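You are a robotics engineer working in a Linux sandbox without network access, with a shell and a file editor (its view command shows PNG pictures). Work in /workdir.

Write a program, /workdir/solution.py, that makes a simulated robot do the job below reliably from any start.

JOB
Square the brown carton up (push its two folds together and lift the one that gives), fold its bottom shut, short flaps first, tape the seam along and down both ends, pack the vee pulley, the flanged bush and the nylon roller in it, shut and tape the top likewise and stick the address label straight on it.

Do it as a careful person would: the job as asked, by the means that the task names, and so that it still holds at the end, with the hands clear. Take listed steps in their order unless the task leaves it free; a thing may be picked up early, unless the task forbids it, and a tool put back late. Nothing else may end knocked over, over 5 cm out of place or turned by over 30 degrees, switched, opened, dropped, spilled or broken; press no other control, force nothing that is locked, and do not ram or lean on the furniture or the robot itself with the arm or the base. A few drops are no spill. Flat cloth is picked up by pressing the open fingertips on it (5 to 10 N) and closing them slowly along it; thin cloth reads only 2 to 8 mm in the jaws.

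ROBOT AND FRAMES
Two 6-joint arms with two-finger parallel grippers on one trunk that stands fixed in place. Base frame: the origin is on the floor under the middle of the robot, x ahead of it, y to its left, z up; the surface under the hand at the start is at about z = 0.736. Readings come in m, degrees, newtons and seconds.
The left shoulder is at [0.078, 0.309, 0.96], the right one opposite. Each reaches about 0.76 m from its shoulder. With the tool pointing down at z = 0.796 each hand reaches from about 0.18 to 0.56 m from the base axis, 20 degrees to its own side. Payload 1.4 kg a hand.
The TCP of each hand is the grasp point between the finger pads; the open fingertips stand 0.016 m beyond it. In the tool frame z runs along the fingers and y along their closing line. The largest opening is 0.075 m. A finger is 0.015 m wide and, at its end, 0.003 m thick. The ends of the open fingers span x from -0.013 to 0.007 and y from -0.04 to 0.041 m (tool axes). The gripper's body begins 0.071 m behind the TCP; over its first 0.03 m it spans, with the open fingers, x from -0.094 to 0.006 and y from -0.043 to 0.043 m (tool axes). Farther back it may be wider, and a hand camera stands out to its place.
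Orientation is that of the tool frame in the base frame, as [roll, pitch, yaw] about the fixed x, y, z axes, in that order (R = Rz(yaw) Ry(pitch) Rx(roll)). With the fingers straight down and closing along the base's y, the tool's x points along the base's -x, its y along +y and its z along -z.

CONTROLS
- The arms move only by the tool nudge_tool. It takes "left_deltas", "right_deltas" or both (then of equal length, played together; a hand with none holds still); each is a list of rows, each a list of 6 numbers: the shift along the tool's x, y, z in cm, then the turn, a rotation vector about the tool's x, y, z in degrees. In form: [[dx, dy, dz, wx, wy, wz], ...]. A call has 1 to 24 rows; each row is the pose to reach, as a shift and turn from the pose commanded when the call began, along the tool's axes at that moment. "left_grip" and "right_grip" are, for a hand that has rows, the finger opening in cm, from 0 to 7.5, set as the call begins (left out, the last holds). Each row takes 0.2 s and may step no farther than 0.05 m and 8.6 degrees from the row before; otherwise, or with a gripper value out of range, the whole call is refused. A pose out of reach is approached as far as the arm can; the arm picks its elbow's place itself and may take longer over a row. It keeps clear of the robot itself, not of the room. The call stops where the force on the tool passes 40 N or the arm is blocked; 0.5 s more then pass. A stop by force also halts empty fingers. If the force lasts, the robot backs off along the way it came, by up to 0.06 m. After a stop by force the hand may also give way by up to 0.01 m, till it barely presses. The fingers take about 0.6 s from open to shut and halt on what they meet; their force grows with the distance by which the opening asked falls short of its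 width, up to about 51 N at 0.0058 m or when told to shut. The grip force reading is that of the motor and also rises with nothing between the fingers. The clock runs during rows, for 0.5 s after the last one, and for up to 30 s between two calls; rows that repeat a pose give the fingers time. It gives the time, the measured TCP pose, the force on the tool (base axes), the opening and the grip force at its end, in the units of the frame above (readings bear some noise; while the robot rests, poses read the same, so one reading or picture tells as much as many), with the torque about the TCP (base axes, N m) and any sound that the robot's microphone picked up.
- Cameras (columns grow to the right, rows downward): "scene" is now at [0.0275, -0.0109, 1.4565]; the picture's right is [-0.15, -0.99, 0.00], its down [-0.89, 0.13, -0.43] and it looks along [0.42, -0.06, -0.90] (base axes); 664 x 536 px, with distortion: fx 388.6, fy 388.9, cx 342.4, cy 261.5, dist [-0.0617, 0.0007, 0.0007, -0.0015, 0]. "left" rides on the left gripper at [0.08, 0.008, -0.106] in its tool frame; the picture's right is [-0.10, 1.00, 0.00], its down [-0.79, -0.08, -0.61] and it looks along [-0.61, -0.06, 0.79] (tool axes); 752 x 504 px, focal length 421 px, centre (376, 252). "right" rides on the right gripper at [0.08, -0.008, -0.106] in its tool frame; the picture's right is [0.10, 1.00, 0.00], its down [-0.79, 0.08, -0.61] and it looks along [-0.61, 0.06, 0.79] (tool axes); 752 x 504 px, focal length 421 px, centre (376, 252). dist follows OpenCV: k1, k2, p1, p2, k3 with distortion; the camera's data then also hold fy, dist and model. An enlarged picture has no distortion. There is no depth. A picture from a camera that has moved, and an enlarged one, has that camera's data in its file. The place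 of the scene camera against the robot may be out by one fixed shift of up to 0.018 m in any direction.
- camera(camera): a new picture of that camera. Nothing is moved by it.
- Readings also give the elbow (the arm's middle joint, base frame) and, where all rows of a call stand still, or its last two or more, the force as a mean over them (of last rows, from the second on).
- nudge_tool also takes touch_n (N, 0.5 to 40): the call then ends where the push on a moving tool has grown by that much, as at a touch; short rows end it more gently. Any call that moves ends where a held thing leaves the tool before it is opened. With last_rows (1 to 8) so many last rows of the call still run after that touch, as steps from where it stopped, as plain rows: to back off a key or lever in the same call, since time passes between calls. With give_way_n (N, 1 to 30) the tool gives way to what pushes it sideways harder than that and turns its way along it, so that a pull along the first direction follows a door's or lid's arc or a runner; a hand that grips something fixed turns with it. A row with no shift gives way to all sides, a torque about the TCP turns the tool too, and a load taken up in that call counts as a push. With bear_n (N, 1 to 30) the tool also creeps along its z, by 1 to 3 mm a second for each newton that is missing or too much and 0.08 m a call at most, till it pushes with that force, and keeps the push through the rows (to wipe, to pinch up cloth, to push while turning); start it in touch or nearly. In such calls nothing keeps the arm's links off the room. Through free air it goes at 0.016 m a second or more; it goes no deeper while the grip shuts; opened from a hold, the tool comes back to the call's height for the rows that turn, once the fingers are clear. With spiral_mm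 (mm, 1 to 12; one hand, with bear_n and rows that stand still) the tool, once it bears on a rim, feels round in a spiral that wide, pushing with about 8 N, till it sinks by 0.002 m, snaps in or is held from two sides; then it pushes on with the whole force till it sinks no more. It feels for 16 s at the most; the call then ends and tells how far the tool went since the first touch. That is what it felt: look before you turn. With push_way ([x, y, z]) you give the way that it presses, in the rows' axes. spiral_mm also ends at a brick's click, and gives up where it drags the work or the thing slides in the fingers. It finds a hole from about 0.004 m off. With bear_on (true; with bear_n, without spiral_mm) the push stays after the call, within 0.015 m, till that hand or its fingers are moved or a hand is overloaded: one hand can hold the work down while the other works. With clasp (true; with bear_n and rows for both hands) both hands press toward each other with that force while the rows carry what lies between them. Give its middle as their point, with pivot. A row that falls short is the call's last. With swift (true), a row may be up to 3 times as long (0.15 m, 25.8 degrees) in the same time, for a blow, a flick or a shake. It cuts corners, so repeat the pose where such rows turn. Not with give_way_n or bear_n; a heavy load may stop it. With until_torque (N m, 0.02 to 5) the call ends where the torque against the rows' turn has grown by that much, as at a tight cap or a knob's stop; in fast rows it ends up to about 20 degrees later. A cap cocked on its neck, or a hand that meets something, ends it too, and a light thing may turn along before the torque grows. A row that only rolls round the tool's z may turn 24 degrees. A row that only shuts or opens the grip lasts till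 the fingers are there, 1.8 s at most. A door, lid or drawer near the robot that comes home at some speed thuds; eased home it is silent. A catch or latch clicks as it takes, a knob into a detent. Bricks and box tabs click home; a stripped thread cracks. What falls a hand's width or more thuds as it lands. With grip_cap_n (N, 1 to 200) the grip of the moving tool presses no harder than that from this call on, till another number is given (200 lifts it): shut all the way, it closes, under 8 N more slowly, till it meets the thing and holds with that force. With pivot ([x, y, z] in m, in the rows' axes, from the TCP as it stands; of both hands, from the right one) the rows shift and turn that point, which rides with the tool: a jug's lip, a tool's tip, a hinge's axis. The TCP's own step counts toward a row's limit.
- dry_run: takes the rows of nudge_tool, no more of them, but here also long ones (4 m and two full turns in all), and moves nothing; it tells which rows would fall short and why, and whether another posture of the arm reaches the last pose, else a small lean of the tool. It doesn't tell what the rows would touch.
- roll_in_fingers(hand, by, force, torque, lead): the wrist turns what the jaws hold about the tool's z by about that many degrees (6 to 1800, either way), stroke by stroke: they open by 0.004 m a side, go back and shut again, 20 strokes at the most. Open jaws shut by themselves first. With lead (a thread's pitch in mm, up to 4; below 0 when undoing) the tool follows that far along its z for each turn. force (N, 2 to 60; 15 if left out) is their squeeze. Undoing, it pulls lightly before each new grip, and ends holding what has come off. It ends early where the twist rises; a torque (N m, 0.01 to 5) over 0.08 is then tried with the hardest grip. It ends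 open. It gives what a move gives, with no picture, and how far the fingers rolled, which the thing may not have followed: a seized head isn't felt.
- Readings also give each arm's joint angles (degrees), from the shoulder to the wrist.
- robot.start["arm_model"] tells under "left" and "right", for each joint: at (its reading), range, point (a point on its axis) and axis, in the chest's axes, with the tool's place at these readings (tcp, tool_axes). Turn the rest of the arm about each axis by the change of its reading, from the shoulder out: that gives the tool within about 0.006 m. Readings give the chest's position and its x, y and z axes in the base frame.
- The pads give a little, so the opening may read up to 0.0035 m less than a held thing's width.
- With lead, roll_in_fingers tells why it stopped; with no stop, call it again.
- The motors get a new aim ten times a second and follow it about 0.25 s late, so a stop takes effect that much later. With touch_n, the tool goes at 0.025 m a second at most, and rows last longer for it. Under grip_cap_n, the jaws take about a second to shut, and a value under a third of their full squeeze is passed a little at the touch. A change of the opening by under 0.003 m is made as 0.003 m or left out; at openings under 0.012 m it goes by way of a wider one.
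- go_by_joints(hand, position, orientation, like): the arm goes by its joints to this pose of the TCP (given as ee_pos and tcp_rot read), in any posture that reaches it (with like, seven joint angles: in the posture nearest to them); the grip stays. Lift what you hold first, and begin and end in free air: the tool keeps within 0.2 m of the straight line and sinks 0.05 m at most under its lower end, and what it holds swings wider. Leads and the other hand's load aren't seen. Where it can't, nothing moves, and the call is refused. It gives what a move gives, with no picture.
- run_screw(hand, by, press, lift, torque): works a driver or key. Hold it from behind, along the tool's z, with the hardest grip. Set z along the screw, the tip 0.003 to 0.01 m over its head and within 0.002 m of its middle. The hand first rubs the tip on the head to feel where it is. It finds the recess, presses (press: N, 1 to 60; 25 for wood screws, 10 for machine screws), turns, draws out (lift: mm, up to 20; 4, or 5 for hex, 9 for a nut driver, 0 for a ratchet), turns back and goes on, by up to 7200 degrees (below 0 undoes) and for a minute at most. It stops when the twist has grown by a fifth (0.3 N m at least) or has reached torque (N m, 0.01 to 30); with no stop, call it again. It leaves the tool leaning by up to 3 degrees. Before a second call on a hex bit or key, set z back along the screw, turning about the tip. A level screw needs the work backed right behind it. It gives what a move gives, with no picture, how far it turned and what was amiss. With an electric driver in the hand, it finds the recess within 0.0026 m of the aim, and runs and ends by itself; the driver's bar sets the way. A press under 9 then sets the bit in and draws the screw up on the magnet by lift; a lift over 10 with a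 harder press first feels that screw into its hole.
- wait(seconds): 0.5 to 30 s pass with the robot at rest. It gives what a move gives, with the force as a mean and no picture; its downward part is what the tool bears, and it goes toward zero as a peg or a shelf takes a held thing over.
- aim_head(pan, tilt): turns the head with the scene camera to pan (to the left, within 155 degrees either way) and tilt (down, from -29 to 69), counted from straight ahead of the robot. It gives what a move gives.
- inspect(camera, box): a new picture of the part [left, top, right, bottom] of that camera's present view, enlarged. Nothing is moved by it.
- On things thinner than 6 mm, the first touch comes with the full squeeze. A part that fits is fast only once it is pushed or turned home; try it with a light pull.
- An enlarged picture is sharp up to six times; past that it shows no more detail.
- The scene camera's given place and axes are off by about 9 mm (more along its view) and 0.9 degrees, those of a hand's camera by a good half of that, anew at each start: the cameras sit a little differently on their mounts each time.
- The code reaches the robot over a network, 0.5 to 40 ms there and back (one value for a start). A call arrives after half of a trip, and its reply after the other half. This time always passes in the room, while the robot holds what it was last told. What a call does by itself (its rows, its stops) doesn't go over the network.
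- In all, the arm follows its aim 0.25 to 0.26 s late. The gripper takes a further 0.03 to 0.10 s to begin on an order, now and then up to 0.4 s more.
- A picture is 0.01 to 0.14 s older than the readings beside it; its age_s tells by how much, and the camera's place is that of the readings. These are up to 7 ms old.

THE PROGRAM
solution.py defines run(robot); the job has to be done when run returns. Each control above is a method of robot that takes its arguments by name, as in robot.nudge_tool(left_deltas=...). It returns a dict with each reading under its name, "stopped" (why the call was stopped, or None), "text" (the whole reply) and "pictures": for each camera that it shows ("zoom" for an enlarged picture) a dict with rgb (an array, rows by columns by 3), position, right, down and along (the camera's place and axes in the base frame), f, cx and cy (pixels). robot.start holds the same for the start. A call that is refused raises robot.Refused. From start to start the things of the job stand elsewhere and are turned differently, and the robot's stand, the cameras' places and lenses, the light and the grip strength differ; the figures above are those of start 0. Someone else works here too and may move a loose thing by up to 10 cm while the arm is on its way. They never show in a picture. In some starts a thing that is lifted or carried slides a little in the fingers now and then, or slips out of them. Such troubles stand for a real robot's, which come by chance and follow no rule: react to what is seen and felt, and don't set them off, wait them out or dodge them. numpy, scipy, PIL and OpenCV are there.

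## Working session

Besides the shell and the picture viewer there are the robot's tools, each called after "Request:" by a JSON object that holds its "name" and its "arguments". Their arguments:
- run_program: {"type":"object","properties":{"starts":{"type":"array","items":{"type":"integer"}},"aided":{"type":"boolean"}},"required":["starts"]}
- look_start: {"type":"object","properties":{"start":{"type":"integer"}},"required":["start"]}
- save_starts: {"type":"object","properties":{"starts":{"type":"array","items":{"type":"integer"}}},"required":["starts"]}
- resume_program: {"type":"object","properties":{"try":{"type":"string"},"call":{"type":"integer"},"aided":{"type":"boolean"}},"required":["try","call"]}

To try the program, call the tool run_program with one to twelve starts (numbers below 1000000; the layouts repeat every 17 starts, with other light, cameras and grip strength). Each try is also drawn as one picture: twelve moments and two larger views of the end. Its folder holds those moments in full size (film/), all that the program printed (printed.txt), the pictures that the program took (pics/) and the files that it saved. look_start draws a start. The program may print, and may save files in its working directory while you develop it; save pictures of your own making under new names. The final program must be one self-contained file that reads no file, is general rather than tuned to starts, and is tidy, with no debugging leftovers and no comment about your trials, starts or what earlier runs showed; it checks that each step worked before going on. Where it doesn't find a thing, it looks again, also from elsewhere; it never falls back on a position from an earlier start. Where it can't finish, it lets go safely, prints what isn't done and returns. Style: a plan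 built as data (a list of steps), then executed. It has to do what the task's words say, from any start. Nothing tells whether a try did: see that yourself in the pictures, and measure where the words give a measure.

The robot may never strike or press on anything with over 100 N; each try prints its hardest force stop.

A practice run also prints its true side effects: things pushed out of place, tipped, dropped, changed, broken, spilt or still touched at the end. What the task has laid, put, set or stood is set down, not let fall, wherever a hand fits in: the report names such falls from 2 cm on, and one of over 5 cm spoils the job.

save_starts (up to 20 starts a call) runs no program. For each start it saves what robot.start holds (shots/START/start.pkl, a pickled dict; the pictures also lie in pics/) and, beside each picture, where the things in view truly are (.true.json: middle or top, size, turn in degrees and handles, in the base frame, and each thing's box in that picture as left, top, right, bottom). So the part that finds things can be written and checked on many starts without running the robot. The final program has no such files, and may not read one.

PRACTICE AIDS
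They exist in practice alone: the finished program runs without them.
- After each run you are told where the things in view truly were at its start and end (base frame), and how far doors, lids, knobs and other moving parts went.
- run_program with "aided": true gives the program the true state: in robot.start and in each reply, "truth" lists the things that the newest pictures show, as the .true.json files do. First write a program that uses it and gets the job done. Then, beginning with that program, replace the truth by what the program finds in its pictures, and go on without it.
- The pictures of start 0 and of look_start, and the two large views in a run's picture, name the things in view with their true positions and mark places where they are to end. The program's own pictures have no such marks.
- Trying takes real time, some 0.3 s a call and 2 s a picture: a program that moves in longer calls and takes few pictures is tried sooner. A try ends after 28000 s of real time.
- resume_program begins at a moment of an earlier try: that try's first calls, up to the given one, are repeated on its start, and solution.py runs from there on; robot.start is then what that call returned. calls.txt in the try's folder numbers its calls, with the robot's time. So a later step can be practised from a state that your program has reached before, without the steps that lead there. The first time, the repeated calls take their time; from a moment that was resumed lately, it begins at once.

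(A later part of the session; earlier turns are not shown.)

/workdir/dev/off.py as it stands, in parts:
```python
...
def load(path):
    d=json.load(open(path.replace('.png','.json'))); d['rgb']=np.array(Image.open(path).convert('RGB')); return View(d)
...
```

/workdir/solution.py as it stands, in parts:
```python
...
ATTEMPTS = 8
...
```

```bash
cd /workdir && cat dev/t_shift.py; ls shots/112 shots/112/pics; python - <<'E'
import json,glob,numpy as np
for s in (10,112,129,146):
    print(s)
    seen={}
    for f in glob.glob(f'shots/{s}/**/*.true.json',recursive=True):
        d=json.load(open(f))
        for t in (d if isinstance(d,list) else d.get('things',d)):
            seen[t['name']]=t
    for n,t in seen.items():
        if 'flap' in n or 'wall' in n: continue
        print('  ',n,{k:v for k,v in t.items() if k not in('name','box')})
E
```

```text
"""How far the things of each saved start stand from those of its layout's first start."""
import json,glob,os,numpy as np
def things(s):
    out={}
    for f in glob.glob(f'/workdir/shots/{s}/pics/*.true.json'):
        J=json.load(open(f)); J=J if isinstance(J,list) else next(v for v in J.values() if isinstance(v,list))
        for t in J:
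            if 'centre' in t: out[t['name']]=np.array(t['centre'])
    return out
S=sorted(int(s) for s in os.listdir('/workdir/shots')); odd=[]
for s in S:
    a,b=things(s%17),things(s); d=np.median([b[k]-a[k] for k in a if k in b],axis=0)
    if np.abs(d[:2]).max()>0.003: odd.append((s,s%17,(1000*d[:2]).round().astype(int).tolist()))
print(len(S),'starts; shifted:',odd)
shots/112:
pics
start.pkl

shots/112/pics:
000_left.json
000_left.png
000_left.true.json
000_right.json
000_right.png
000_right.true.json
000_scene.json
000_scene.png
000_scene.true.json
10
   brown carton {'centre': [0.444, -0.143, 0.751], 'size': [0.21, 0.096, 0.004], 'yaw': -64.0, 'tilt': 0, 'foot_top_z': [0.749, 0.752]}
   vee pulley {'centre': [0.631, -0.001, 0.763], 'size': [0.054, 0.054, 0.028], 'yaw': 40.0, 'tilt': 0, 'foot_top_z': [0.749, 0.777]}
   brown carton inside {'top': [0.406, -0.161, 0.827], 'size': [0.198, 0.138], 'yaw': -64.0}
   flanged bush {'centre': [0.31, 0.046, 0.764], 'size': [0.046, 0.046, 0.03], 'yaw': 29.0, 'tilt': 0, 'foot_top_z': [0.749, 0.779]}
   nylon roller {'centre': [0.485, 0.077, 0.765], 'size': [0.044, 0.044, 0.032], 'yaw': -112.0, 'tilt': 0, 'foot_top_z': [0.749, 0.781]}
   address label {'centre': [0.642, 0.157, 0.824], 'size': [0.062, 0.1, 0.0], 'yaw': -117.0, 'tilt': 0, 'foot_top_z': [0.823, 0.825]}
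   top nut {'centre': [0.416, 0.556, 0.756], 'size': [0.026, 0.026, 0.014], 'yaw': 91.0, 'tilt': 0, 'foot_top_z': [0.749, 0.763]}
   die spring {'centre': [0.522, 0.518, 0.774], 'size': [0.025, 0.025, 0.05], 'yaw': -89.0, 'tilt': 0, 'foot_top_z': [0.749, 0.799]}
112
   brown carton {'centre': [0.563, -0.066, 0.735], 'size': [0.21, 0.096, 0.004], 'yaw': -19.0, 'tilt': 0, 'foot_top_z': [0.733, 0.736]}
   vee pulley {'centre': [0.595, 0.166, 0.747], 'size': [0.054, 0.054, 0.028], 'yaw': 85.0, 'tilt': 0, 'foot_top_z': [0.733, 0.761]}
   brown carton inside {'top': [0.549, -0.106, 0.811], 'size': [0.198, 0.138], 'yaw': -19.0}
   flanged bush {'centre': [0.335, -0.027, 0.748], 'size': [0.046, 0.046, 0.03], 'yaw': 74.0, 'tilt': 0, 'foot_top_z': [0.733, 0.763]}
   nylon roller {'centre': [0.437, 0.119, 0.749], 'size': [0.044, 0.044, 0.032], 'yaw': -67.0, 'tilt': 0, 'foot_top_z': [0.733, 0.765]}
   address label {'centre': [0.491, 0.286, 0.808], 'size': [0.062, 0.1, 0.0], 'yaw': -72.0, 'tilt': 0, 'foot_top_z': [0.807, 0.809]}
   punch block {'centre': [0.148, 0.584, 0.747], 'size': [0.096, 0.05, 0.028], 'yaw': -44.0, 'tilt': 0, 'foot_top_z': [0.733, 0.761]}
   backing plate {'centre': [0.057, 0.532, 0.743], 'size': [0.096, 0.038, 0.02], 'yaw': -47.0, 'tilt': 0, 'foot_top_z': [0.733, 0.753]}
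   label feeder {'centre': [0.523, 0.296, 0.77], 'size': [0.12, 0.118, 0.075], 'yaw': -72.0, 'tilt': 0, 'foot_top_z': [0.733, 0.808]}
129
   brown carton {'centre': [0.563, -0.066, 0.734], 'size': [0.21, 0.096, 0.004], 'yaw': -19.0, 'tilt': 0, 'foot_top_z': [0.732, 0.736]}
   vee pulley {'centre': [0.595, 0.166, 0.746], 'size': [0.054, 0.054, 0.028], 'yaw': 85.0, 'tilt': 0, 'foot_top_z': [0.732, 0.76]}
   brown carton inside {'top': [0.549, -0.106, 0.811], 'size': [0.198, 0.138], 'yaw': -19.0}
   flanged bush {'centre': [0.335, -0.027, 0.747], 'size': [0.046, 0.046, 0.03], 'yaw': 74.0, 'tilt': 0, 'foot_top_z': [0.732, 0.762]}
   nylon roller {'centre': [0.437, 0.119, 0.748], 'size': [0.044, 0.044, 0.032], 'yaw': -67.0, 'tilt': 0, 'foot_top_z': [0.732, 0.764]}
   address label {'centre': [0.491, 0.286, 0.807], 'size': [0.062, 0.1, 0.0], 'yaw': -72.0, 'tilt': 0, 'foot_top_z': [0.806, 0.808]}
   label feeder {'centre': [0.523, 0.296, 0.77], 'size': [0.12, 0.118, 0.075], 'yaw': -72.0, 'tilt': 0, 'foot_top_z': [0.732, 0.807]}
146
   brown carton {'centre': [0.444, -0.143, 0.749], 'size': [0.21, 0.096, 0.004], 'yaw': -64.0, 'tilt': 0, 'foot_top_z': [0.747, 0.75]}
   vee pulley {'centre': [0.631, -0.001, 0.761], 'size': [0.054, 0.054, 0.028], 'yaw': 40.0, 'tilt': 0, 'foot_top_z': [0.747, 0.775]}
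   brown carton inside {'top': [0.406, -0.161, 0.825], 'size': [0.198, 0.138], 'yaw': -64.0}
   flanged bush {'centre': [0.31, 0.046, 0.762], 'size': [0.046, 0.046, 0.03], 'yaw': 29.0, 'tilt': 0, 'foot_top_z': [0.747, 0.777]}
   nylon roller {'centre': [0.485, 0.077, 0.763], 'size': [0.044, 0.044, 0.032], 'yaw': -112.0, 'tilt': 0, 'foot_top_z': [0.747, 0.779]}
   address label {'centre': [0.642, 0.157, 0.822], 'size': [0.062, 0.1, 0.0], 'yaw': -117.0, 'tilt': 0, 'foot_top_z': [0.821, 0.823]}
   label feeder {'centre': [0.672, 0.142, 0.784], 'size': [0.12, 0.118, 0.075], 'yaw': -117.0, 'tilt': 0, 'foot_top_z': [0.747, 0.822]}
```

View /workdir/runs/111_start129/film.png

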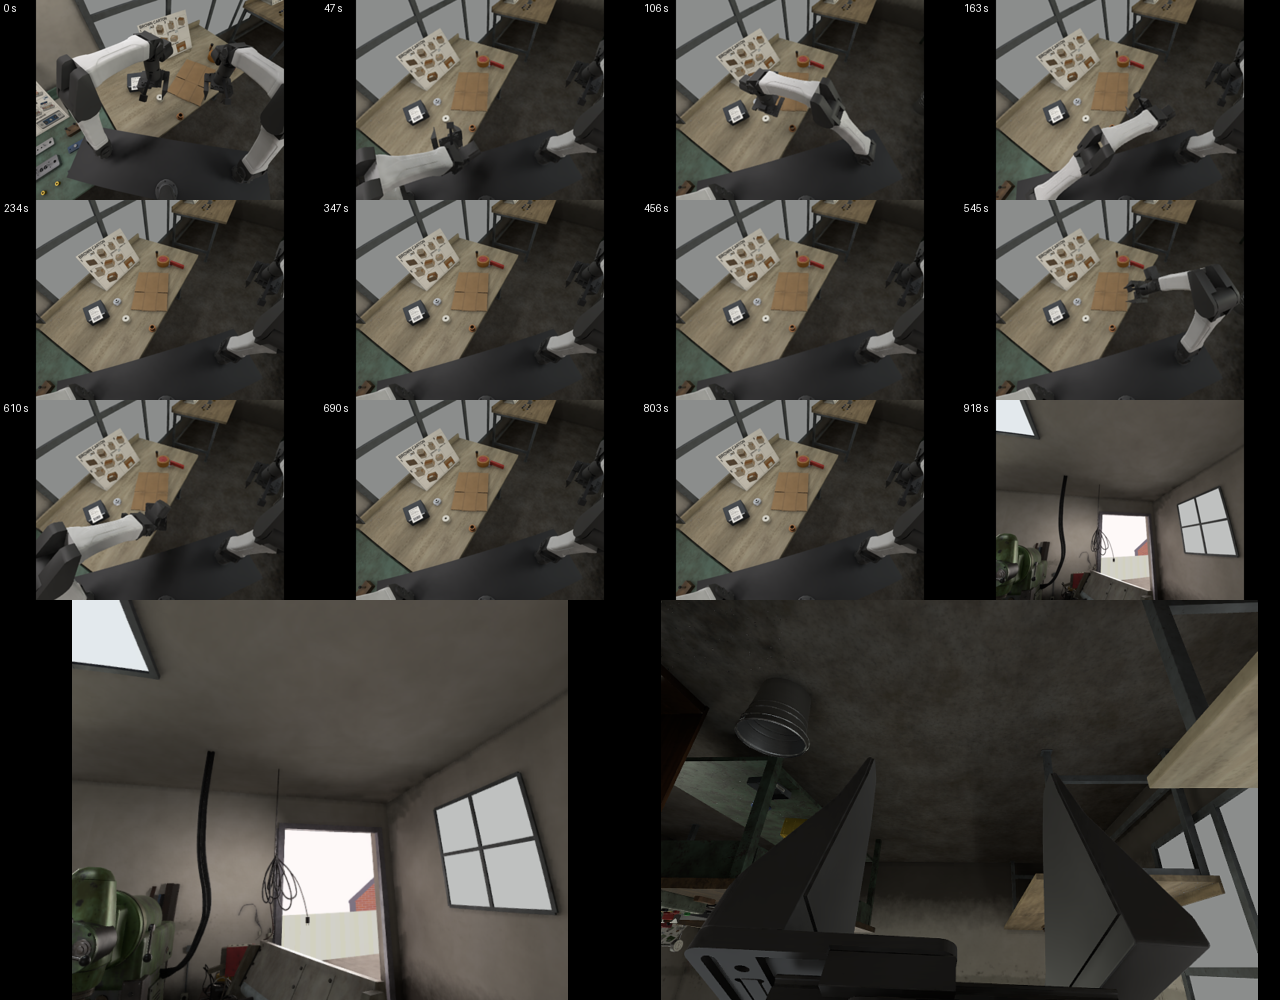

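```bash
cd /workdir && cat src/things.py src/job.py; grep -l "red tape gun" runs/*start10/* runs/*start27/* runs/*start44/* 2>/dev/null | head; ls runs/111_start112
```

```text
# ---------------------------------------------------------------- the things

FRONT, RIGHT, BACK, LEFT = range(4)


class Carton:
    """The carton's place and state.

    Its axes run along the seam (u), across it (w) and toward the end that is
    being worked on (n). `skew` is the angle between the front and the left
    wall. `flaps` holds the angles of the four flaps at that end and of the
    four at the other: 0 is open, 90 shut.
    """

    LONG, SHORT, TALL, FLAP, BOARD = 0.21, 0.15, 0.096, 0.075, 0.0035
    FLAT = 2.0

    def __init__(self, centre, axes, skew=90.0, flaps=np.zeros(8)):
        self.centre, self.axes, self.skew, self.flaps = np.array(centre, float), axes, skew, np.array(flaps, float)
        self.u, self.w, self.n = axes.T
        self.rim = self.centre + self.TALL / 2 * self.n
        self.across = self.u * cos(skew) + self.w * sin(skew)

    def but(self, **changes):
        return Carton(**{"centre": self.centre, "axes": self.axes, "skew": self.skew, "flaps": self.flaps, **changes})

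    def moved(self, change):
        """The carton shifted along x and y and turned about the upright."""
        return self.but(centre=self.centre + [*change[:2], 0], axes=turn(UP, change[2]) @ self.axes)

    def skewed(self, skew):
        """The carton at another skew, with its front wall where it is."""
        return self.but(centre=self.centre + self.fold(-1) - self.but(skew=skew).fold(-1), skew=skew)

    def folded(self, angles):
        """The carton with the flaps that are named at these angles."""
        return self.but(flaps=[angles.get(index, angle) for index, angle in enumerate(self.flaps)])

    def other_end(self):
        """The same carton, described from its other end."""
        return self.but(axes=self.axes * [-1, 1, -1], skew=180 - self.skew, flaps=self.flaps[[4, 7, 6, 5, 0, 3, 2, 1]])

    def resting(self, height):
        return self.but(centre=self.centre + (height - np.vstack(self.hulls())[:, 2].min()) * UP)

    def wall(self, side):
        """A wall's middle, its inward normal and half its length."""
        sign = 1 if side in (FRONT, LEFT) else -1
        if side in (FRONT, BACK):
            span, inward, length = self.SHORT * self.across, self.w, self.LONG
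        else:
            span, inward, length = self.LONG * self.u, cross(self.across, self.n), self.SHORT
        return self.centre - sign * (span + self.BOARD * inward) / 2, sign * inward, length / 2

    def fold(self, sign):
        """The middle of the left (-1) or right (1) of the two edges along which the carton folds flat."""
        return self.centre + sign * (self.LONG * self.u + self.SHORT * self.across) / 2

    def flap(self, index, angle=None):
        """The middle of a flap's crease and the flap's axes: to its free edge, to its inside, along the crease."""
        middle, inward, _ = self.wall(index % 4)
        out = self.n if index < 4 else -self.n
        angle = self.flaps[index] if angle is None else angle
        axes = [out * cos(angle) + inward * sin(angle), inward * cos(angle) - out * sin(angle), cross(out, inward)]
        return middle + out * (self.TALL / 2 - 0.004 * (index % 2)), np.transpose(axes)

    def boxes(self):
        out = []
        for side in range(4):
            middle, _, half = self.wall(side)
            out.append(box(middle, self.flap(side, 0)[1], [self.TALL / 2, self.BOARD / 2, half]))
            for hinge, axes in (self.flap(side), self.flap(side + 4)):
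                out.append(box(hinge + self.FLAP / 2 * axes[:, 0], axes, [self.FLAP / 2, self.BOARD / 2, half]))
        return out

    def hulls(self):
        panels = [corners(*panel) for panel in self.boxes()]
        return [np.vstack(panels[::3])] + panels[1::3] + panels[2::3]


class Thing:
    """A rigid thing with its own origin and axes. Where it stands on the table, its origin lies on the table."""

    def __init__(self, foot, axes=np.eye(3)):
        self.foot, self.axes = np.array(foot, float), axes

    def at(self, points):
        return self.foot + np.asarray(points) @ self.axes.T

    def placed(self, foot, axes=np.eye(3)):
        thing = copy.copy(self)
        thing.foot, thing.axes = np.array(foot, float), axes
        return thing

    def moved(self, change):
        """The thing shifted along x and y and, if there is a third number, turned by it."""
        return self.placed(self.foot + [*change[:2], 0], turn(UP, sum(change[2:])) @ self.axes)


class Leaflet(Thing):
    """The leaflet on its stand; x runs back from the middle of its lower edge."""

    def hulls(self):
        return [self.at([[x, y, z] for x, z in ((0, 0), (0.15, 0.265)) for y in (-0.21, 0.21)])]

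    def boxes(self):
        board = box(self.at([0.075, 0, 0.132]), self.axes @ turn(EY, 29.5), [0.004, 0.21, 0.155])
        return [board, box(self.at([0.15, 0, 0.08]), self.axes, [0.05, 0.21, 0.08])]


class Label(Thing):
    """The address label on its feeder; x runs from the label's free end into the feeder."""

    LENGTH, WIDTH, HEIGHT = 0.1, 0.062, 0.075

    def sheet(self, room=0.012):
        """The label, with room round it, as it sticks to whatever touches it."""
        return box(self.at(self.HEIGHT * UP), self.axes, [self.LENGTH / 2, self.WIDTH / 2, 0], room)

    def feeder(self):
        return box(self.at([0.033, 0, self.HEIGHT / 2]), self.axes, [0.059, 0.06, self.HEIGHT / 2])

    def hulls(self):
        return [corners(*self.sheet(0))]

    def boxes(self):
        return [self.sheet(), self.feeder()]


class Part(Thing):
    """One of the things to pack: a stack of (radius, top), the radius of its bore and its colour.

    It is gripped `hold` above its foot by a hand that leans back by `lean`, as its place in the carton asks.
    """

    PADS = np.array([-0.003, 0, 0.006])

    def __init__(self, stack, bore, colour, hold, lean):
        super().__init__(np.zeros(3))
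        self.stack, self.colour, self.hold, self.lean = stack, colour, hold, lean
        self.radius, self.height = stack[0][0], stack[-1][1]
        body = next((radius, top) for radius, top in stack if top > hold)
        self.width, self.circles = 2 * body[0], [body, (bore, self.height)]

    def hulls(self):
        return [self.at(drum(0, radius, top)) for radius, top in self.stack]

    def boxes(self):
        return [box(self.at(self.height / 2 * UP), self.axes, [0.3 * self.radius, 0.3 * self.radius, 0], 0.7 * self.radius)]

    def spotted(self, view, colours, near, reach):
        """The likeliest place of the part within reach of a point that is level with its foot, and how likely it is, up to 1."""
        chart = Chart(near[2], 0.001, *(near[:2, None] + [reach + 0.03, -reach - 0.03]))
        circles = [roundness(view.sample(chart.points + top * UP, colours.light), radius / chart.step) for radius, top in self.circles]
        coloured = blur(view.sample(chart.points + self.height * UP, getattr(colours, self.colour).astype(np.float32)), 10)
        _, score, _, at = cv2.minMaxLoc((np.mean(circles, axis=0) + np.min(circles, axis=0)) / 2 * np.minimum(3 * coloured, 1))
        return self.placed(chart.point(at)), score


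PARTS = {
    "vee pulley": Part([(0.027, 0.018), (0.013, 0.028)], 0.0055, "grey", 0.014, 45),
    "flanged bush": Part([(0.023, 0.005), (0.016, 0.03)], 0.011, "brown", 0.021, 12),
    "nylon roller": Part([(0.022, 0.032)], 0.007, "grey", 0.021, 8),
}


class Gun(Thing):
    """The tape gun as it lies on its side; x runs to its nose."""

    GRIP = np.array([-0.05, -0.018, 0.023])
    ROLL = np.array([0.033, 0.010, 0.029])
    ROLLER = np.array([0.141, -0.050, 0.029])
    MASS = np.array([0.021, -0.005, 0.027])
    WEIGHT, ROLLER_RADIUS, HANDLE = 4.3, 0.012, 0.022
    BALLS = [(point, 0.032) for point in ROLL + 0.026 * RING[::4]] + [((x, -0.018, 0.029), 0.019) for x in (-0.08, -0.11, -0.14)]
    BALLS += [(ROLLER, 0.03), ((ROLL + 2 * ROLLER) / 3, 0.03)]

    def hulls(self):
        """Its red parts: the handle and the face of the hub."""
        handle = corners([-0.091, -0.018, 0.029], np.eye(3), [0.062, self.HANDLE / 2, 0.016])
        return [self.at(handle), self.at(self.ROLL + 0.024 * UP + 0.0375 * RING)]

    def boxes(self):
        return [ball(self.at(point), radius) for point, radius in self.BALLS]
# ---------------------------------------------------------------- what the robot knows

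LOOKOUTS = {"left": [(0.36, 0.08), (0.54, 0.08), (0.44, -0.12)], "right": [(0.36, -0.52), (0.5, -0.52), (0.44, -0.2)]}


def also_from_the_hands(see):
    """Where the head does not find a thing, let each parked hand look over its side of the table."""
    def look(job, *args, **options):
        def from_above(hand, spot):
            point = np.array([*spot, job.table])
            job.show(hand, point, 0.45 * UP - 0.14 * heading(azimuth(point - hand.arm.point[0])), over=18)
            try:
                return see(job, *args, hand=hand, **options)
            finally:
                job.park(hand)

        try:
            if globals().get("BLIND") and all(map(job.parked, job.rig.hands)): raise Failed("blind")  #D
            return see(job, *args, **options)
        except Failed as trouble:
            return first_that_works(from_above, [(h, spot) for h in job.rig.hands if job.parked(h) for spot in LOOKOUTS[h.name]], trouble)

    return look


class Job:
    """The robot, and the things on the table as they were last seen.

    `flat` and `upright` are the carton as it is to lie for squaring and to stand for all that follows.
    """

    PARKED = {"left": np.array([-25.0, -10, 100, 60, 90, 0]), "right": np.array([-50.0, -10, 100, 60, 90, 0])}

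    def __init__(self, robot):
        self.robot, self.rig = robot, Rig(robot)
        self.eyes = Eyes(self.rig)
        self.table, self.edge, self.drawings, self.things = 0.74, None, [], {}
        self.flat = self.upright = self.gun_home = None
        self.retrying = False

    @property
    def carton(self):
        return self.things["carton"]

    @carton.setter
    def carton(self, carton):
        self.things["carton"] = carton

    def room(self, *but, sunk=0.0):
        """Boxes for the table, the robot's stand, the neighbour's bench and all things but those named or held."""
        fixed = [block([-1, -2, 0], [2, 2, self.table - sunk]), STAND,
                 block([0, 0.38, 0], [2, 2, self.table + 0.07]), block([0.6, 0.38, 0], [2, 2, self.table + 0.3])]
        but += tuple(hand.holds for hand in self.rig.hands)
        return fixed + [b for name, thing in self.things.items() if name not in but for b in thing.boxes()]

    def inset(self, point):
        """How far a point lies inside the table's edge."""
        return cv2.pointPolygonTest(self.edge, (float(point[0]), float(point[1])), True)

    def parked(self, hand):
        return np.abs(hand.q - self.PARKED[hand.name]).max() < 5

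    def park(self, *hands):
        away = {hand: self.PARKED[hand.name] for hand in hands or self.rig.hands if not self.parked(hand)}
        if away:
            self.rig.travel(away, self.room())
            self.rig.wait(0.5)
        for hand in away:
            if not hand.holds and hand.lags((0.01, 4)):
                self.rig.settle(hand)

    def approach(self, ways, gap=None):
        """Bring the hands through free air to where their ways begin."""
        self.rig.travel({hand: way[0] for hand, way in ways.items()}, self.room(), None if gap is None else dict.fromkeys(ways, gap))

    def show(self, hand, point, offset, over=0):
        """Bring a hand's camera to about that offset from a point, which is to lie so many degrees over the picture's middle."""
        place, axes = self.eyes.mounts[hand]
        goal = Goal(point + offset, [(axes @ [0, -sin(over), cos(over)], -unit(offset), 1.0)], local=place)
        self.approach({hand: self.rig.plan(hand, [goal], self.room(), margin=0.03)})

    def back_off(self):
        """Ease off, let go of whatever is not being carried, put down what is, and clear the table."""
        rig = self.rig
        free = [hand for hand in rig.hands if not hand.holds or hand.gap < 0.01]
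        for hand in free:
            hand.carry()
        low = [hand for hand in rig.hands if hand.place()[2] < self.table + 0.27]
        if low:
            rig.follow({hand: rig.shifted(hand, 0 * UP) for hand in low}, step=0.015)
            rig.play({hand: [hand.aim] for hand in low}, {hand: min(OPEN, hand.gap + 0.02) for hand in free})
            out = {hand: -0.05 * hand.arm.fk(hand.q)[1][:, 2] * (hand in free) for hand in low}
            rig.follow({hand: rig.shifted(hand, out[hand] + 0.01 * UP, out[hand] + 0.08 * UP) for hand in low}, step=0.015)
        self.park(*free)
        for hand in rig.hands:
            if hand.holds:
                hand.lay_down()
        self.park()
        for hand in rig.hands:
            rig.settle(hand)

    def let_go(self, hands, gap=OPEN, rise=0.06):
        self.rig.play({hand: [hand.aim] for hand in hands}, dict.fromkeys(hands, gap))
        self.rig.follow({hand: self.rig.shifted(hand, 0.02 * UP, rise * UP) for hand in hands}, step=0.02)

    def accept(self, name, fit, thing, least=0.6):
        """Take a thing's new place if the picture bears it out."""
        agreement, shown = fit.agreement(thing)
        fit_note(self, name, fit, thing, agreement, shown)  #D
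        if agreement < least or shown < 0.25:
            raise Failed(f"the {name} is not to be seen")
        self.things[name] = thing
        return thing

    @also_from_the_hands
    def see_carton(self, *guesses, skew=True, flaps=(), judge=None, hand=None):
        """Find the carton, with its skew and the angles of its bent long flaps and of those named.

        Between several guesses the outline decides, or else the judge. A flap that leans outward is taken to go on doing so.
        """
        guesses = guesses or [self.carton]
        flaps = list(flaps) + [side for side in (FRONT, BACK) if 0 != guesses[0].flaps[side] < 70]
        view, colours, arms = self.eyes.sight(guesses[0].centre, 0.62, hand)

        def evidence(cast):
            looks = Colours(view.rgb, self.eyes.wood[hand], cast)
            drawn = grown(view.outline(self.drawings), 5) & looks.brown
            return Fit(view, solid(looks.brown) & ~drawn, (looks.wood | ~arms & (looks.warmth < 0.06)) & ~drawn & (looks.light > -0.8))

        def near(guess):
            def changed(x):
                moved = guess.moved(x[:3]).but(skew=max(Carton.FLAT, guess.skew + x[3]))
                return moved.folded(dict(zip(flaps, guess.flaps[flaps] + x[4:]))).resting(self.table)
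            return fit.best(changed, [0.015, 0.015, 5, 8 * (skew and guess.flaps[::2].max() < 90)] + [10] * len(flaps))

        def around(guess):
            found, shifts = near(guess), np.linspace(-0.1, 0.1, 7)
            if fit.agreement(found)[0] > 0.88:
                return found
            strewn = [guess.moved([x, y, yaw]) for x in shifts for y in shifts for yaw in range(-30, 31, 15)]
            return max([found, *map(near, sorted(strewn, key=fit.score)[-3:])], key=fit.score)

        fit, *others = map(evidence, (0.02, 0, 0.04, 0.06))
        best = max(map(around, guesses), key=(lambda carton: judge(carton, view, colours)) if judge else fit.score)
        fit = max(fit, *others, key=lambda other: np.dot(other.agreement(best), [1, 0.2]))
        found = self.accept("carton", fit, around(best), 0.6 if judge else 0.7)
        self.carton = found.folded({side: min(found.flaps[side], -4) for side in flaps if guesses[0].flaps[side] < 0})
        return self.carton

    @also_from_the_hands
    def see_gun(self, hand=None):
        """Find the gun by its red hub and handle."""
        middle = self.things["gun"].foot if "gun" in self.things else None
        view, colours, arms = self.eyes.sight(middle, 0.55, hand)
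        chart = Chart(self.table + 0.045, 0.002, y=(0.25, -0.85))
        reds = [oblong(rim) for rim in chart.patches(grown(view.sample(chart.points, colours.red.astype(np.uint8)), 1))[:2]]
        if len(reds) < 2:
            raise Failed("the gun is not to be seen")
        hub, handle = (red[0] for red in sorted(reds, key=lambda red: red[2] / (red[3] + 1e-6)))
        axes = turn(UP, azimuth(hub - handle) - 12.5)
        guess = Gun((hub - axes @ Gun.ROLL) * [1, 1, 0] + self.table * UP, axes)
        fit = Fit(view, colours.red, colours.wood | ~arms)
        return self.accept("gun", fit, fit.best(guess.moved, [0.008, 0.008, 4]))

    @also_from_the_hands
    def see_label(self, hand=None):
        """Find the label as a white sheet with the dark feeder round its far end."""
        middle = self.things["label"].at(Label.HEIGHT * UP) if "label" in self.things else None
        view, colours, arms = self.eyes.sight(middle, 0.35, hand)
        shown = ~arms & ~grown(view.outline(self.things["leaflet"].hulls()), 6)
        chart = Chart(self.table + Label.HEIGHT, 0.004, (0.8, 0.3), (0.3, -0.7))
        white, dark = (view.sample(chart.points, (mask & shown).astype(np.float32)) for mask in (colours.white, colours.light < -0.4))
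        middle = chart.point(cv2.minMaxLoc(blur(white, 5) * blur(dark, 11))[3]) - Label.HEIGHT * UP
        fit = Fit(view, solid(colours.white & shown), shown)
        found = [fit.best(Label(middle, turn(UP, yaw)).moved, [0.01, 0.01, 10]) for yaw in (-40, 0, 40)]
        return self.accept("label", fit, max(found, key=fit.score), 0.7)

    @also_from_the_hands
    def see_part(self, name, hand=None):
        """Find a part where it was, or else anywhere on the table."""
        known = [(self.things[name].foot, 0.14)] if name in self.things else []
        areas = known + [(np.array([0.47, y, self.table]), 0.28) for y in (0.05, -0.45)]
        return first_that_works(self.spot_part, [(name, *area, hand) for area in areas], f"the {name} is not to be seen")

    def spot_part(self, name, near, reach, hand):
        view, colours, _ = self.eyes.sight(near, 2.3 * reach, hand)
        part, score = PARTS[name].spotted(view, colours, near, reach)
        rival = max(other.spotted(view, colours, part.foot, 0.01)[1] for other in PARTS.values() if other is not PARTS[name])
        fit_note(self, name, None, part, score, rival)  #D
        if score < max(rival - 0.1, 0.4 if reach < 0.05 else 0.5):
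            raise Failed(f"the {name} is not where it was")
        self.things[name] = part
        return part
runs/068_start10/log.pkl
runs/068_start10/solution.py
runs/069_start10/log.pkl
runs/069_start10/solution.py
runs/070_start10/log.pkl
runs/070_start10/solution.py
runs/071_start10/log.pkl
runs/071_start10/solution.py
runs/072_start10/log.pkl
runs/072_start10/solution.py
calls.txt
film
film.png
log.pkl
p0001_l.json
p0001_l.png
p0002_r.json
p0002_r.png
p0007_s.json
p0007_s.png
p0009_fit0.jpg
p0009_s.json
p0009_s.png
p0014_s.json
p0014_s.png
p0016_fit0.jpg
p0016_s.json
p0016_s.png
p0021_s.json
p0021_s.png
p0023_fit0.jpg
p0023_s.json
p0023_s.png
p0028_s.json
p0028_s.png
p0030_fit0.jpg
p0030_s.json
p0030_s.png
p0035_s.json
p0035_s.png
p0037_fit0.jpg
p0037_s.json
p0037_s.png
p0042_s.json
p0042_s.png
p0044_fit0.jpg
p0044_s.json
p0044_s.png
p0049_s.json
p0049_s.png
p0051_fit0.jpg
p0051_s.json
p0051_s.png
p0056_s.json
p0056_s.png
p0058_fit0.jpg
p0058_s.json
p0058_s.png
p0061_s.json
p0061_s.png
pics
printed.txt
say.txt
solution.py
states.pkl
```

```bash
cd /workdir && cat dev/lay.py; python - <<'E'
import pickle,glob,numpy as np
def walk(o,found,depth=0):
    if isinstance(o,dict):
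        if o.get('name')=='red tape gun': found.append(o); return
        for v in o.values(): walk(v,found,depth+1)
    elif isinstance(o,(list,tuple)):
        for v in o:
            walk(v,found,depth+1)
            if found: return
for r in ['111_start112','111_start129']+[sorted(glob.glob('runs/*_start10'))[-1][5:]]:
    L=pickle.load(open(f'runs/{r}/log.pkl','rb')); f=[]; walk(L,f); print(r,f[:1])
E
```

```text
import sys, json, glob, pickle
sys.path.insert(0, "/workdir/dev")
import build
exec(compile(build.source(), "src", "exec"))
def layout(s):
    T = {}
    for f in sorted(glob.glob(f"/workdir/shots/{s}/**/*.true.json", recursive=True)):
        d = json.load(open(f)); d = d if isinstance(d, list) else d.get("things", d)
        T.update({t["name"]: t for t in d})
    return T
import os
from PIL import Image
os.path.exists("/workdir/my/a.png") and os.remove("/workdir/my/a.png")
def rundir(r):
    n, _, s = str(r).partition("_")
    return sorted(glob.glob(f"/workdir/runs/{int(n):03d}_start{s or '*'}"))[0]
def state(r, k): return thaw(pickle.loads(pickle.load(open(rundir(r) + "/states.pkl", "rb"))[k][1]), {})
def logof(r): return pickle.load(open(rundir(r) + "/log.pkl", "rb"))
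def pic(r, n):
    f = glob.glob(rundir(r) + f"/p{n:04d}_*.png")[0]
    d = json.load(open(f[:-3] + "json")); d["rgb"] = np.array(Image.open(f).convert("RGB")); return d
def save(im, name="a"): Image.fromarray(im).save(f"/workdir/my/{name}.png")
class Replay:
    """Serves one saved picture and the readings before it."""
    Refused = Exception
    def __init__(self, r, n):
        self.r = [x for k, _, _, x in logof(r) if k == n - 1][0]; self.start = self.r; self.p = pic(r, n); self.t = [x for k, _, _, x in logof(r) if k == n][0]
    def wait(self, **k): return self.r
    def camera(self, camera, **k): return {**self.t, "pictures": {camera: self.p, "zoom": self.p}}
    inspect = camera
def replay(job, r, n):
    global DRY, LOUD
    DRY = LOUD = True; job.robot = job.rig.robot = job.eyes.robot = Spy(Replay(r, n), n - 2); return job
111_start112 []
111_start129 [{'name': 'red tape gun', 'centre': [0.875, -0.289, 0.761], 'size': [0.307, 0.125, 0.058], 'yaw': 42.0, 'tilt': 0, 'foot_top_z': [0.732, 0.79], 'handles': [[0.817, -0.364, 0.761]]}]
077_start10 [{'name': 'red tape gun', 'centre': [0.487, -0.49, 0.778], 'size': [0.307, 0.125, 0.058], 'yaw': 47.0, 'tilt': 0, 'foot_top_z': [0.749, 0.807], 'handles': [[0.435, -0.57, 0.778]]}]
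```

```bash
cd /workdir && cat src/tape.py
```

```text
# ---------------------------------------------------------------- the tape gun

# The roller's way over the carton, in legs. Each entry: along the seam and above the rim (m), how far the
# surface there faces from up toward the far end and how far the gun leans (degrees), push and pull (N).
TAPE_WAY = {
    "start": [(0.135, -0.04, 90, -15, 0, 0)],
    "far end": [(0.105, -0.05, 90, -15, 0, 0), (0.105, -0.05, 90, -15, 6, 2), (0.105, -0.002, 90, -15, 5, 2.5),
                (0.105, 0.012, 90, -15, 1.5, 2.5), (0.1, 0.002, 0, -15, 0, 1), (0.095, 0, 0, -15, 6, 1), (0.07, 0, 0, -10, 7, 2),
                (0.05, 0, 0, -12, 7, 1.5)],
    "seam": [(0, 0, 0, 5, 7, 1.5), (-0.05, 0, 0, 25, 7, 1.5), (-0.095, 0, 0, 40, 6, 1), (-0.125, 0, 0, 46, 2, 1),
             (-0.115, -0.012, -90, 52, 0, 1)],
    "near end": [(-0.112, -0.012, -90, 54, 0, 1), (-0.105, -0.012, -90, 54, 0, 1), (-0.105, -0.012, -90, 54, 7, 1),
                 (-0.105, -0.056, -90, 52, 7, 1.5)],
    "cut": [(-0.105, -0.056, -90, pitch, 6, 1) for pitch in (42, 38, 34, 28, 20)],
}

# The tool's axes in those of the gun: for turning it on the table, and for taping.
TO_TURN, TO_TAPE = frame([sin(30), 0, -cos(30)], -EX), frame(-UP, EX)


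def in_hand(point, hold=TO_TAPE):
    return (point - Gun.GRIP) @ hold


def handle_goal(gun, hold, height):
    return Goal(gun.at(Gun.GRIP) + height * UP, oriented(gun.axes @ hold, 1.0), local=TCP)


def take_gun(job, hold):
    rig, hand, gun = job.rig, job.rig.right, job.see_gun()
    way = rig.plan(hand, [handle_goal(gun, hold, height) for height in (0.08, 0.04, 0.0)], job.room("gun"), gap=OPEN)
    job.approach({hand: way}, OPEN)
    rig.follow({hand: way[1:]}, step=0.02)
    rig.grip(hand, 0, grip_cap_n=200)
    if abs(hand.gap - Gun.HANDLE) > 0.006:
        raise Failed("the fingers missed the gun's handle")
    hand.carry("gun", [(*in_hand(point, hold), radius) for point, radius in Gun.BALLS], Gun.WEIGHT, in_hand(Gun.MASS, hold))
    hand.lay_down = lambda: lay_gun(job, gun, hold)
    rig.follow({hand: rig.shifted(hand, 0.02 * UP)}, step=0.015)
    gun_note(job, "taken", hold)  #D


def lay_gun(job, gun, hold):
    rig, hand = job.rig, job.rig.right
    if hand.place()[2] > job.table + 0.08:
        job.approach({hand: rig.plan(hand, [handle_goal(gun, hold, 0.08)], job.room())})
    rig.follow({hand: rig.plan(hand, [handle_goal(gun, hold, 0.02)], job.room(sunk=0.03), seed=hand.q)}, step=0.02, swing=6)
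    hand.carry()
    way = rig.plan(hand, [handle_goal(gun, hold, height) for height in (0.0, 0.08)], job.room("gun"), seed=hand.q)
    rig.follow({hand: way[:1]}, step=0.01)
    gun_note(job, "laid", hold)  #D
    rig.grip(hand, OPEN)
    rig.follow({hand: way[1:]}, step=0.02)
    job.things["gun"] = gun


def ready_place(job):
    """Where the gun is to lie so that the wrist can take it for taping."""
    shoulder = job.rig.right.arm.point[0] * [1, 1, 0] + job.table * UP
    others = Obstacles(job.things["leaflet"].boxes() + [ball(job.upright.centre + 0.15 * (job.upright.u - UP), 0.12)])

    def place(bearing, reach):
        axes = turn(UP, bearing + 80)
        return Gun(shoulder + reach * heading(bearing) - axes @ (Gun.GRIP * [1, 1, 0]), axes)

    def cost(gun):
        points = gun.at([Gun.ROLL, Gun.ROLLER, Gun.GRIP])
        room = min(others.gaps(points).min() - 0.09, min(map(job.inset, points)) - 0.04, 0)
        return np.linalg.norm(gun.foot - job.gun_home.foot) - 5 * room

    return min((place(bearing, reach) for bearing in range(-60, -20, 3) for reach in np.arange(0.36, 0.47, 0.02)), key=cost)


def bring_gun(job, goal):
    def off():
        job.park()
        gun = job.see_gun()
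        return np.any(np.array(apart((gun.foot, gun.axes), (goal.foot, goal.axes))) > [0.025, 9])

    if off():
        take_gun(job, TO_TURN)
        lay_gun(job, goal, TO_TURN)
        if off():
            raise Failed("the gun does not lie as it should")


def ready_gun(job):
    bring_gun(job, ready_place(job))


def return_gun(job):
    bring_gun(job, job.gun_home)


def roller_goal(carton, along, height, facing, pitch, push, pull):
    normal, ahead = carton.axes @ [sin(facing), 0, cos(facing)], carton.axes @ [-cos(facing), 0, sin(facing)]
    tool = carton.axes @ frame(EY, [sin(pitch), 0, -cos(pitch)])
    point = carton.rim + carton.axes @ [along, 0, height] + (Gun.ROLLER_RADIUS + Carton.BOARD / 2) * normal
    return Goal(point, [(EZ, tool[:, 2], 1.5), (EX, tool[:, 0], 0.5)], local=in_hand(Gun.ROLLER), force=pull * ahead - push * normal)


def corner_way(job, gun_way):
    """The left hand's way onto a corner of the carton that is clear of the gun's way."""
    rig, (left, right), carton = job.rig, job.rig.hands, job.carton

    def onto(along, lean, room):
        goals = [fingertip(carton.rim + carton.axes @ [along, 0.06, height], -carton.w, lean, -carton.u, -press * UP)
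                 for height, press in ((0.03, 0), (0.004, 0), (0.002, 16))]
        return rig.plan(left, goals, job.room("carton") + [b for q in gun_way for b in right.balls(q, room)], gap=0)

    return first_that_works(onto, [(-0.06, 45, 0.02), (-0.04, 55, 0.02), (-0.06, 45, 0.014)], "the left hand has no room beside the gun")


def move_over(rig, hand, way):
    """Lift the hand off the seam and press down at the end of the way."""
    rig.follow({hand: rig.shifted(hand, 0.005 * UP, 0.03 * UP)}, step=0.015)
    rig.follow({hand: way[:1]}, grips={hand: 0})
    rig.follow({hand: way[1:]}, step=0.012)


def lift_off(job):
    """Take the left hand off the corner. Its fingers come more upright first, so that they do not take the carton along."""
    rig, (left, right), carton = job.rig, job.rig.hands, job.carton
    goals = [fingertip(left.place() + shift, -carton.w, 32, -carton.u) for shift in (0.003 * UP, 0.05 * UP + 0.03 * carton.w)]
    way = rig.plan(left, goals, job.room("carton") + right.balls(room=0.012), seed=left.q)
    rig.follow({left: [*rig.shifted(left, 0.002 * UP), *way]}, step=0.015, swing=4)
    say("lift off", np.round([left.arm.fk(q)[1][2] for q in way], 2).tolist()); st(job, "lifted")  #D
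    job.park(left)


def held_gun(hand, shift=(0, 0), tilt=(0, 0)):
    """The gun in the hand, shifted along x and y and tilted about the tool's y and z."""
    p, R = hand.arm.fk(hand.q)
    axes = R @ tilted([0, *tilt]) @ TO_TAPE.T
    return Gun(p + [*shift, 0] - axes @ Gun.GRIP, axes)


def hub_shown(gun, view, colours):
    """The share of the gun's hub that is red in the picture."""
    hub = view.outline(gun.hulls()[1:]) > 0
    return colours.red[hub].sum() / (hub.sum() + 1)


def roller_drift(job):
    """How far beside the seam the roller is: as the head sees the gun or, if its hub is hidden, as the joints tell."""
    right, carton = job.rig.right, job.carton
    view, colours, _ = job.eyes.sight(right.place(), 0.4)
    fit = Fit(view, colours.red & (colours.light > -2), colours.wood | colours.brown)
    gun = fit.best(lambda x: held_gun(right, x[:2], x[2:]), [0.008, 0.008, 2, 2])
    drift_note(job, fit, gun, hub_shown(gun, view, colours))  #D
    return ((gun if hub_shown(gun, view, colours) > 0.5 else held_gun(right)).at(Gun.ROLLER) - carton.rim) @ carton.w


def run_gun(job):
    """Hold the long flaps shut and run the gun up the far end, along the seam and down the near end, then tip it to cut."""
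    rig, (left, right) = job.rig, job.rig.hands
    job.carton = job.carton.folded({side: min(job.carton.flaps[side], 55) for side in (FRONT, BACK)})
    ready_gun(job)
    carton_ready(job)
    hold_longs(job)
    carton = job.see_carton()
    take_gun(job, TO_TAPE)
    rig.follow({right: rig.shifted(right, 0.05 * UP, 0.13 * UP)}, step=0.02)
    names, goals = zip(*[(name, roller_goal(carton, *stage)) for name, leg in TAPE_WAY.items() for stage in leg])
    way, steer = rig.plan(right, goals, job.room("carton")), np.zeros(3)
    stages = {name: np.flatnonzero(np.array(names) == name) for name in TAPE_WAY}
    corner = corner_way(job, way[stages["seam"][0]:])
    job.approach({right: way})
    gun_note(job, "ready", TO_TAPE)  #D
    if hub_shown(held_gun(right), *job.eyes.sight(hand=right)[:2]) < 0.7:
        raise Failed("the gun has slipped in the fingers")

    def roll(*stages):
        rig.follow({right: [right.arm.beside(way[stage], steer) for stage in stages],
                    left: [left.pushing(held, -0.6 * goals[stage].force * [1, 1, 0]) for stage in stages]}, step=0.008, swing=3)
        gun_note(job, names[stages[-1]], TO_TAPE)  #D

    held, rig.heard = left.aim, ""
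    for name in ("far end", "seam", "near end"):
        if name == "seam":
            move_over(rig, left, corner)
            held = left.aim
        steer -= roller_drift(job) * carton.w
        roll(*stages[name])
    for stage in stages["cut"]:
        if not rig.heard.endswith("snap"):
            roll(stage)
    rig.follow({right: rig.shifted(right, -0.02 * carton.u, 0.02 * UP - 0.025 * carton.u), left: [held]}, step=0.015)
    lift_off(job)
    rig.follow({right: rig.shifted(right, 0.09 * UP - 0.01 * carton.u)}, step=0.015)
    lay_gun(job, ready_place(job), TO_TAPE)
    job.park()


def tape_at(carton, view, colours, line, aside=0.0):
    """Which of these points, given along the seam and above the rim, are redder than the board on both sides of them."""
    strip = aside + np.linspace(-0.06, 0.06, 31)
    points = carton.rim + np.array([[[along, across, height] for across in strip] for along, height in line]) @ carton.axes.T
    red = view.sample(points, blur(colours.redness, 2))
    return np.median(red[:, 11:20], axis=1) - np.maximum(np.median(red[:, :5], axis=1), np.median(red[:, -5:], axis=1)) > 0.028


def taped(job, line, hand=None):
    """Whether the head or a hand, whose aim is less sure, sees tape all along that line."""
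    view, colours, _ = job.eyes.sight(job.carton.rim, 0.4, hand)
    tape_note(job, view, line, tape_at(job.carton, view, colours, line).astype(int))  #D
    return any(tape_at(job.carton, view, colours, line, aside).all() for aside in ((0, -0.016, 0.016) if hand else (0,)))


def tape_seam(job):
    run_gun(job)
    carton, right = job.see_carton(), job.rig.right
    near, far = ([(end * (Carton.LONG / 2 + Carton.BOARD), -depth) for depth in (0.016, 0.031, 0.046)] for end in (-1, 1))
    whole = taped(job, near + [(along, 0) for along in np.linspace(-0.09, 0.09, 8)])
    job.show(right, carton.centre + Carton.LONG / 2 * carton.u, carton.axes @ [0.1, -0.1, 0.1])
    whole &= taped(job, far, right)
    job.park()
    if not whole:
        raise Failed("the tape does not run all the way")
```

```bash
cd /workdir && python dev/build.py final && cp solution.py final_v3.py && diff final_v2.py solution.py; wc -l solution.py; grep -nE "truth|open\(|pickle|#D|#F|say\(|_note|import " solution.py; python -m pyflakes solution.py 2>/dev/null | head; tail -70 solution.py
```

```text
525a526,527
>             if slid:
>                 raise Failed("a thing has slipped out of the fingers")
2336c2338
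< ATTEMPTS = 4
---
> ATTEMPTS = 8
2391 solution.py
8:import copy
9:import re
11:import cv2
12:import numpy as np
13:from scipy.optimize import least_squares, minimize
14:from scipy.sparse.csgraph import dijkstra
15:from scipy.spatial.transform import Rotation as Rot
1508:def bend_open(job):
1557:        bend_open(job)
    job.park(left)
    rig.follow({right: dabs[3:]}, step=0.012)


def check_label(job):
    job.park()
    wanted = label_on(job.see_carton())
    view, colours, arms = job.eyes.sight(job.carton.rim, 0.3)
    fit = Fit(view, solid(colours.white), ~arms)
    label = fit.best(wanted.moved, [0.01, 0.01, 5])
    if fit.agreement(label)[0] < 0.6 or apart((label.foot, label.axes), (wanted.foot, wanted.axes))[1] > 8:
        raise Failed("the label does not lie straight on the carton")


# ---------------------------------------------------------------- the plan

ATTEMPTS = 8
PLAN = [
    ("learn where cameras and fingers are", calibrate),
    ("find the things", find_things),
    ("make room for the carton", make_room),
    ("push the carton's folds together and lift one", open_up),
    ("bend the carton open", bend_open),
    ("stand it bottom up", stand_up),
    ("set it square", set_square),
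    ("lay the tape gun ready", ready_gun),
    ("fold the bottom's short flaps", fold_shorts),
    ("fold the bottom's first long flap", crease_long, FRONT),
    ("fold the bottom's second long flap", crease_long, BACK),
    ("tape the bottom", tape_seam),
    ("tip the carton on its end", tip_over, 0),
    ("tip it on its bottom", tip_over, -1),
    ("open the top wide", spread_flap),
    ("pack the vee pulley", pack, "vee pulley", 0.068),
    ("pack the flanged bush", pack, "flanged bush", 0.008),
    ("pack the nylon roller", pack, "nylon roller", -0.044),
    ("fold the top's short flaps", fold_shorts),
    ("fold the top's first long flap", crease_long, FRONT),
    ("fold the top's second long flap", crease_long, BACK),
    ("tape the top", tape_seam),
    ("put the tape gun back", return_gun),
    ("stick the label on", stick_label),
    ("make sure that the label is straight", check_label),
]


def attempt(job, action, *details):
    """Do something; gives what went wrong, if anything did."""
    try:
        action(job, *details)
    except Exception as trouble:
        return trouble
    return None


def run(robot):
    job = Job(robot)
    for index, (what, *step) in enumerate(PLAN):
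        for count in range(ATTEMPTS):
            job.retrying = count > 0
            trouble = attempt(job, *step)
            if trouble is None:
                break
            print(f"Attempt {count + 1} to {what} did not work: {trouble}.")
            if attempt(job, Job.back_off):
                attempt(job, Job.back_off)
        else:
            print(f"Could not {what}: {trouble}. Also not done: {', '.join(later[0] for later in PLAN[index + 1:]) or 'nothing'}.")
            return
    print("The carton is packed, taped and labelled.")
```

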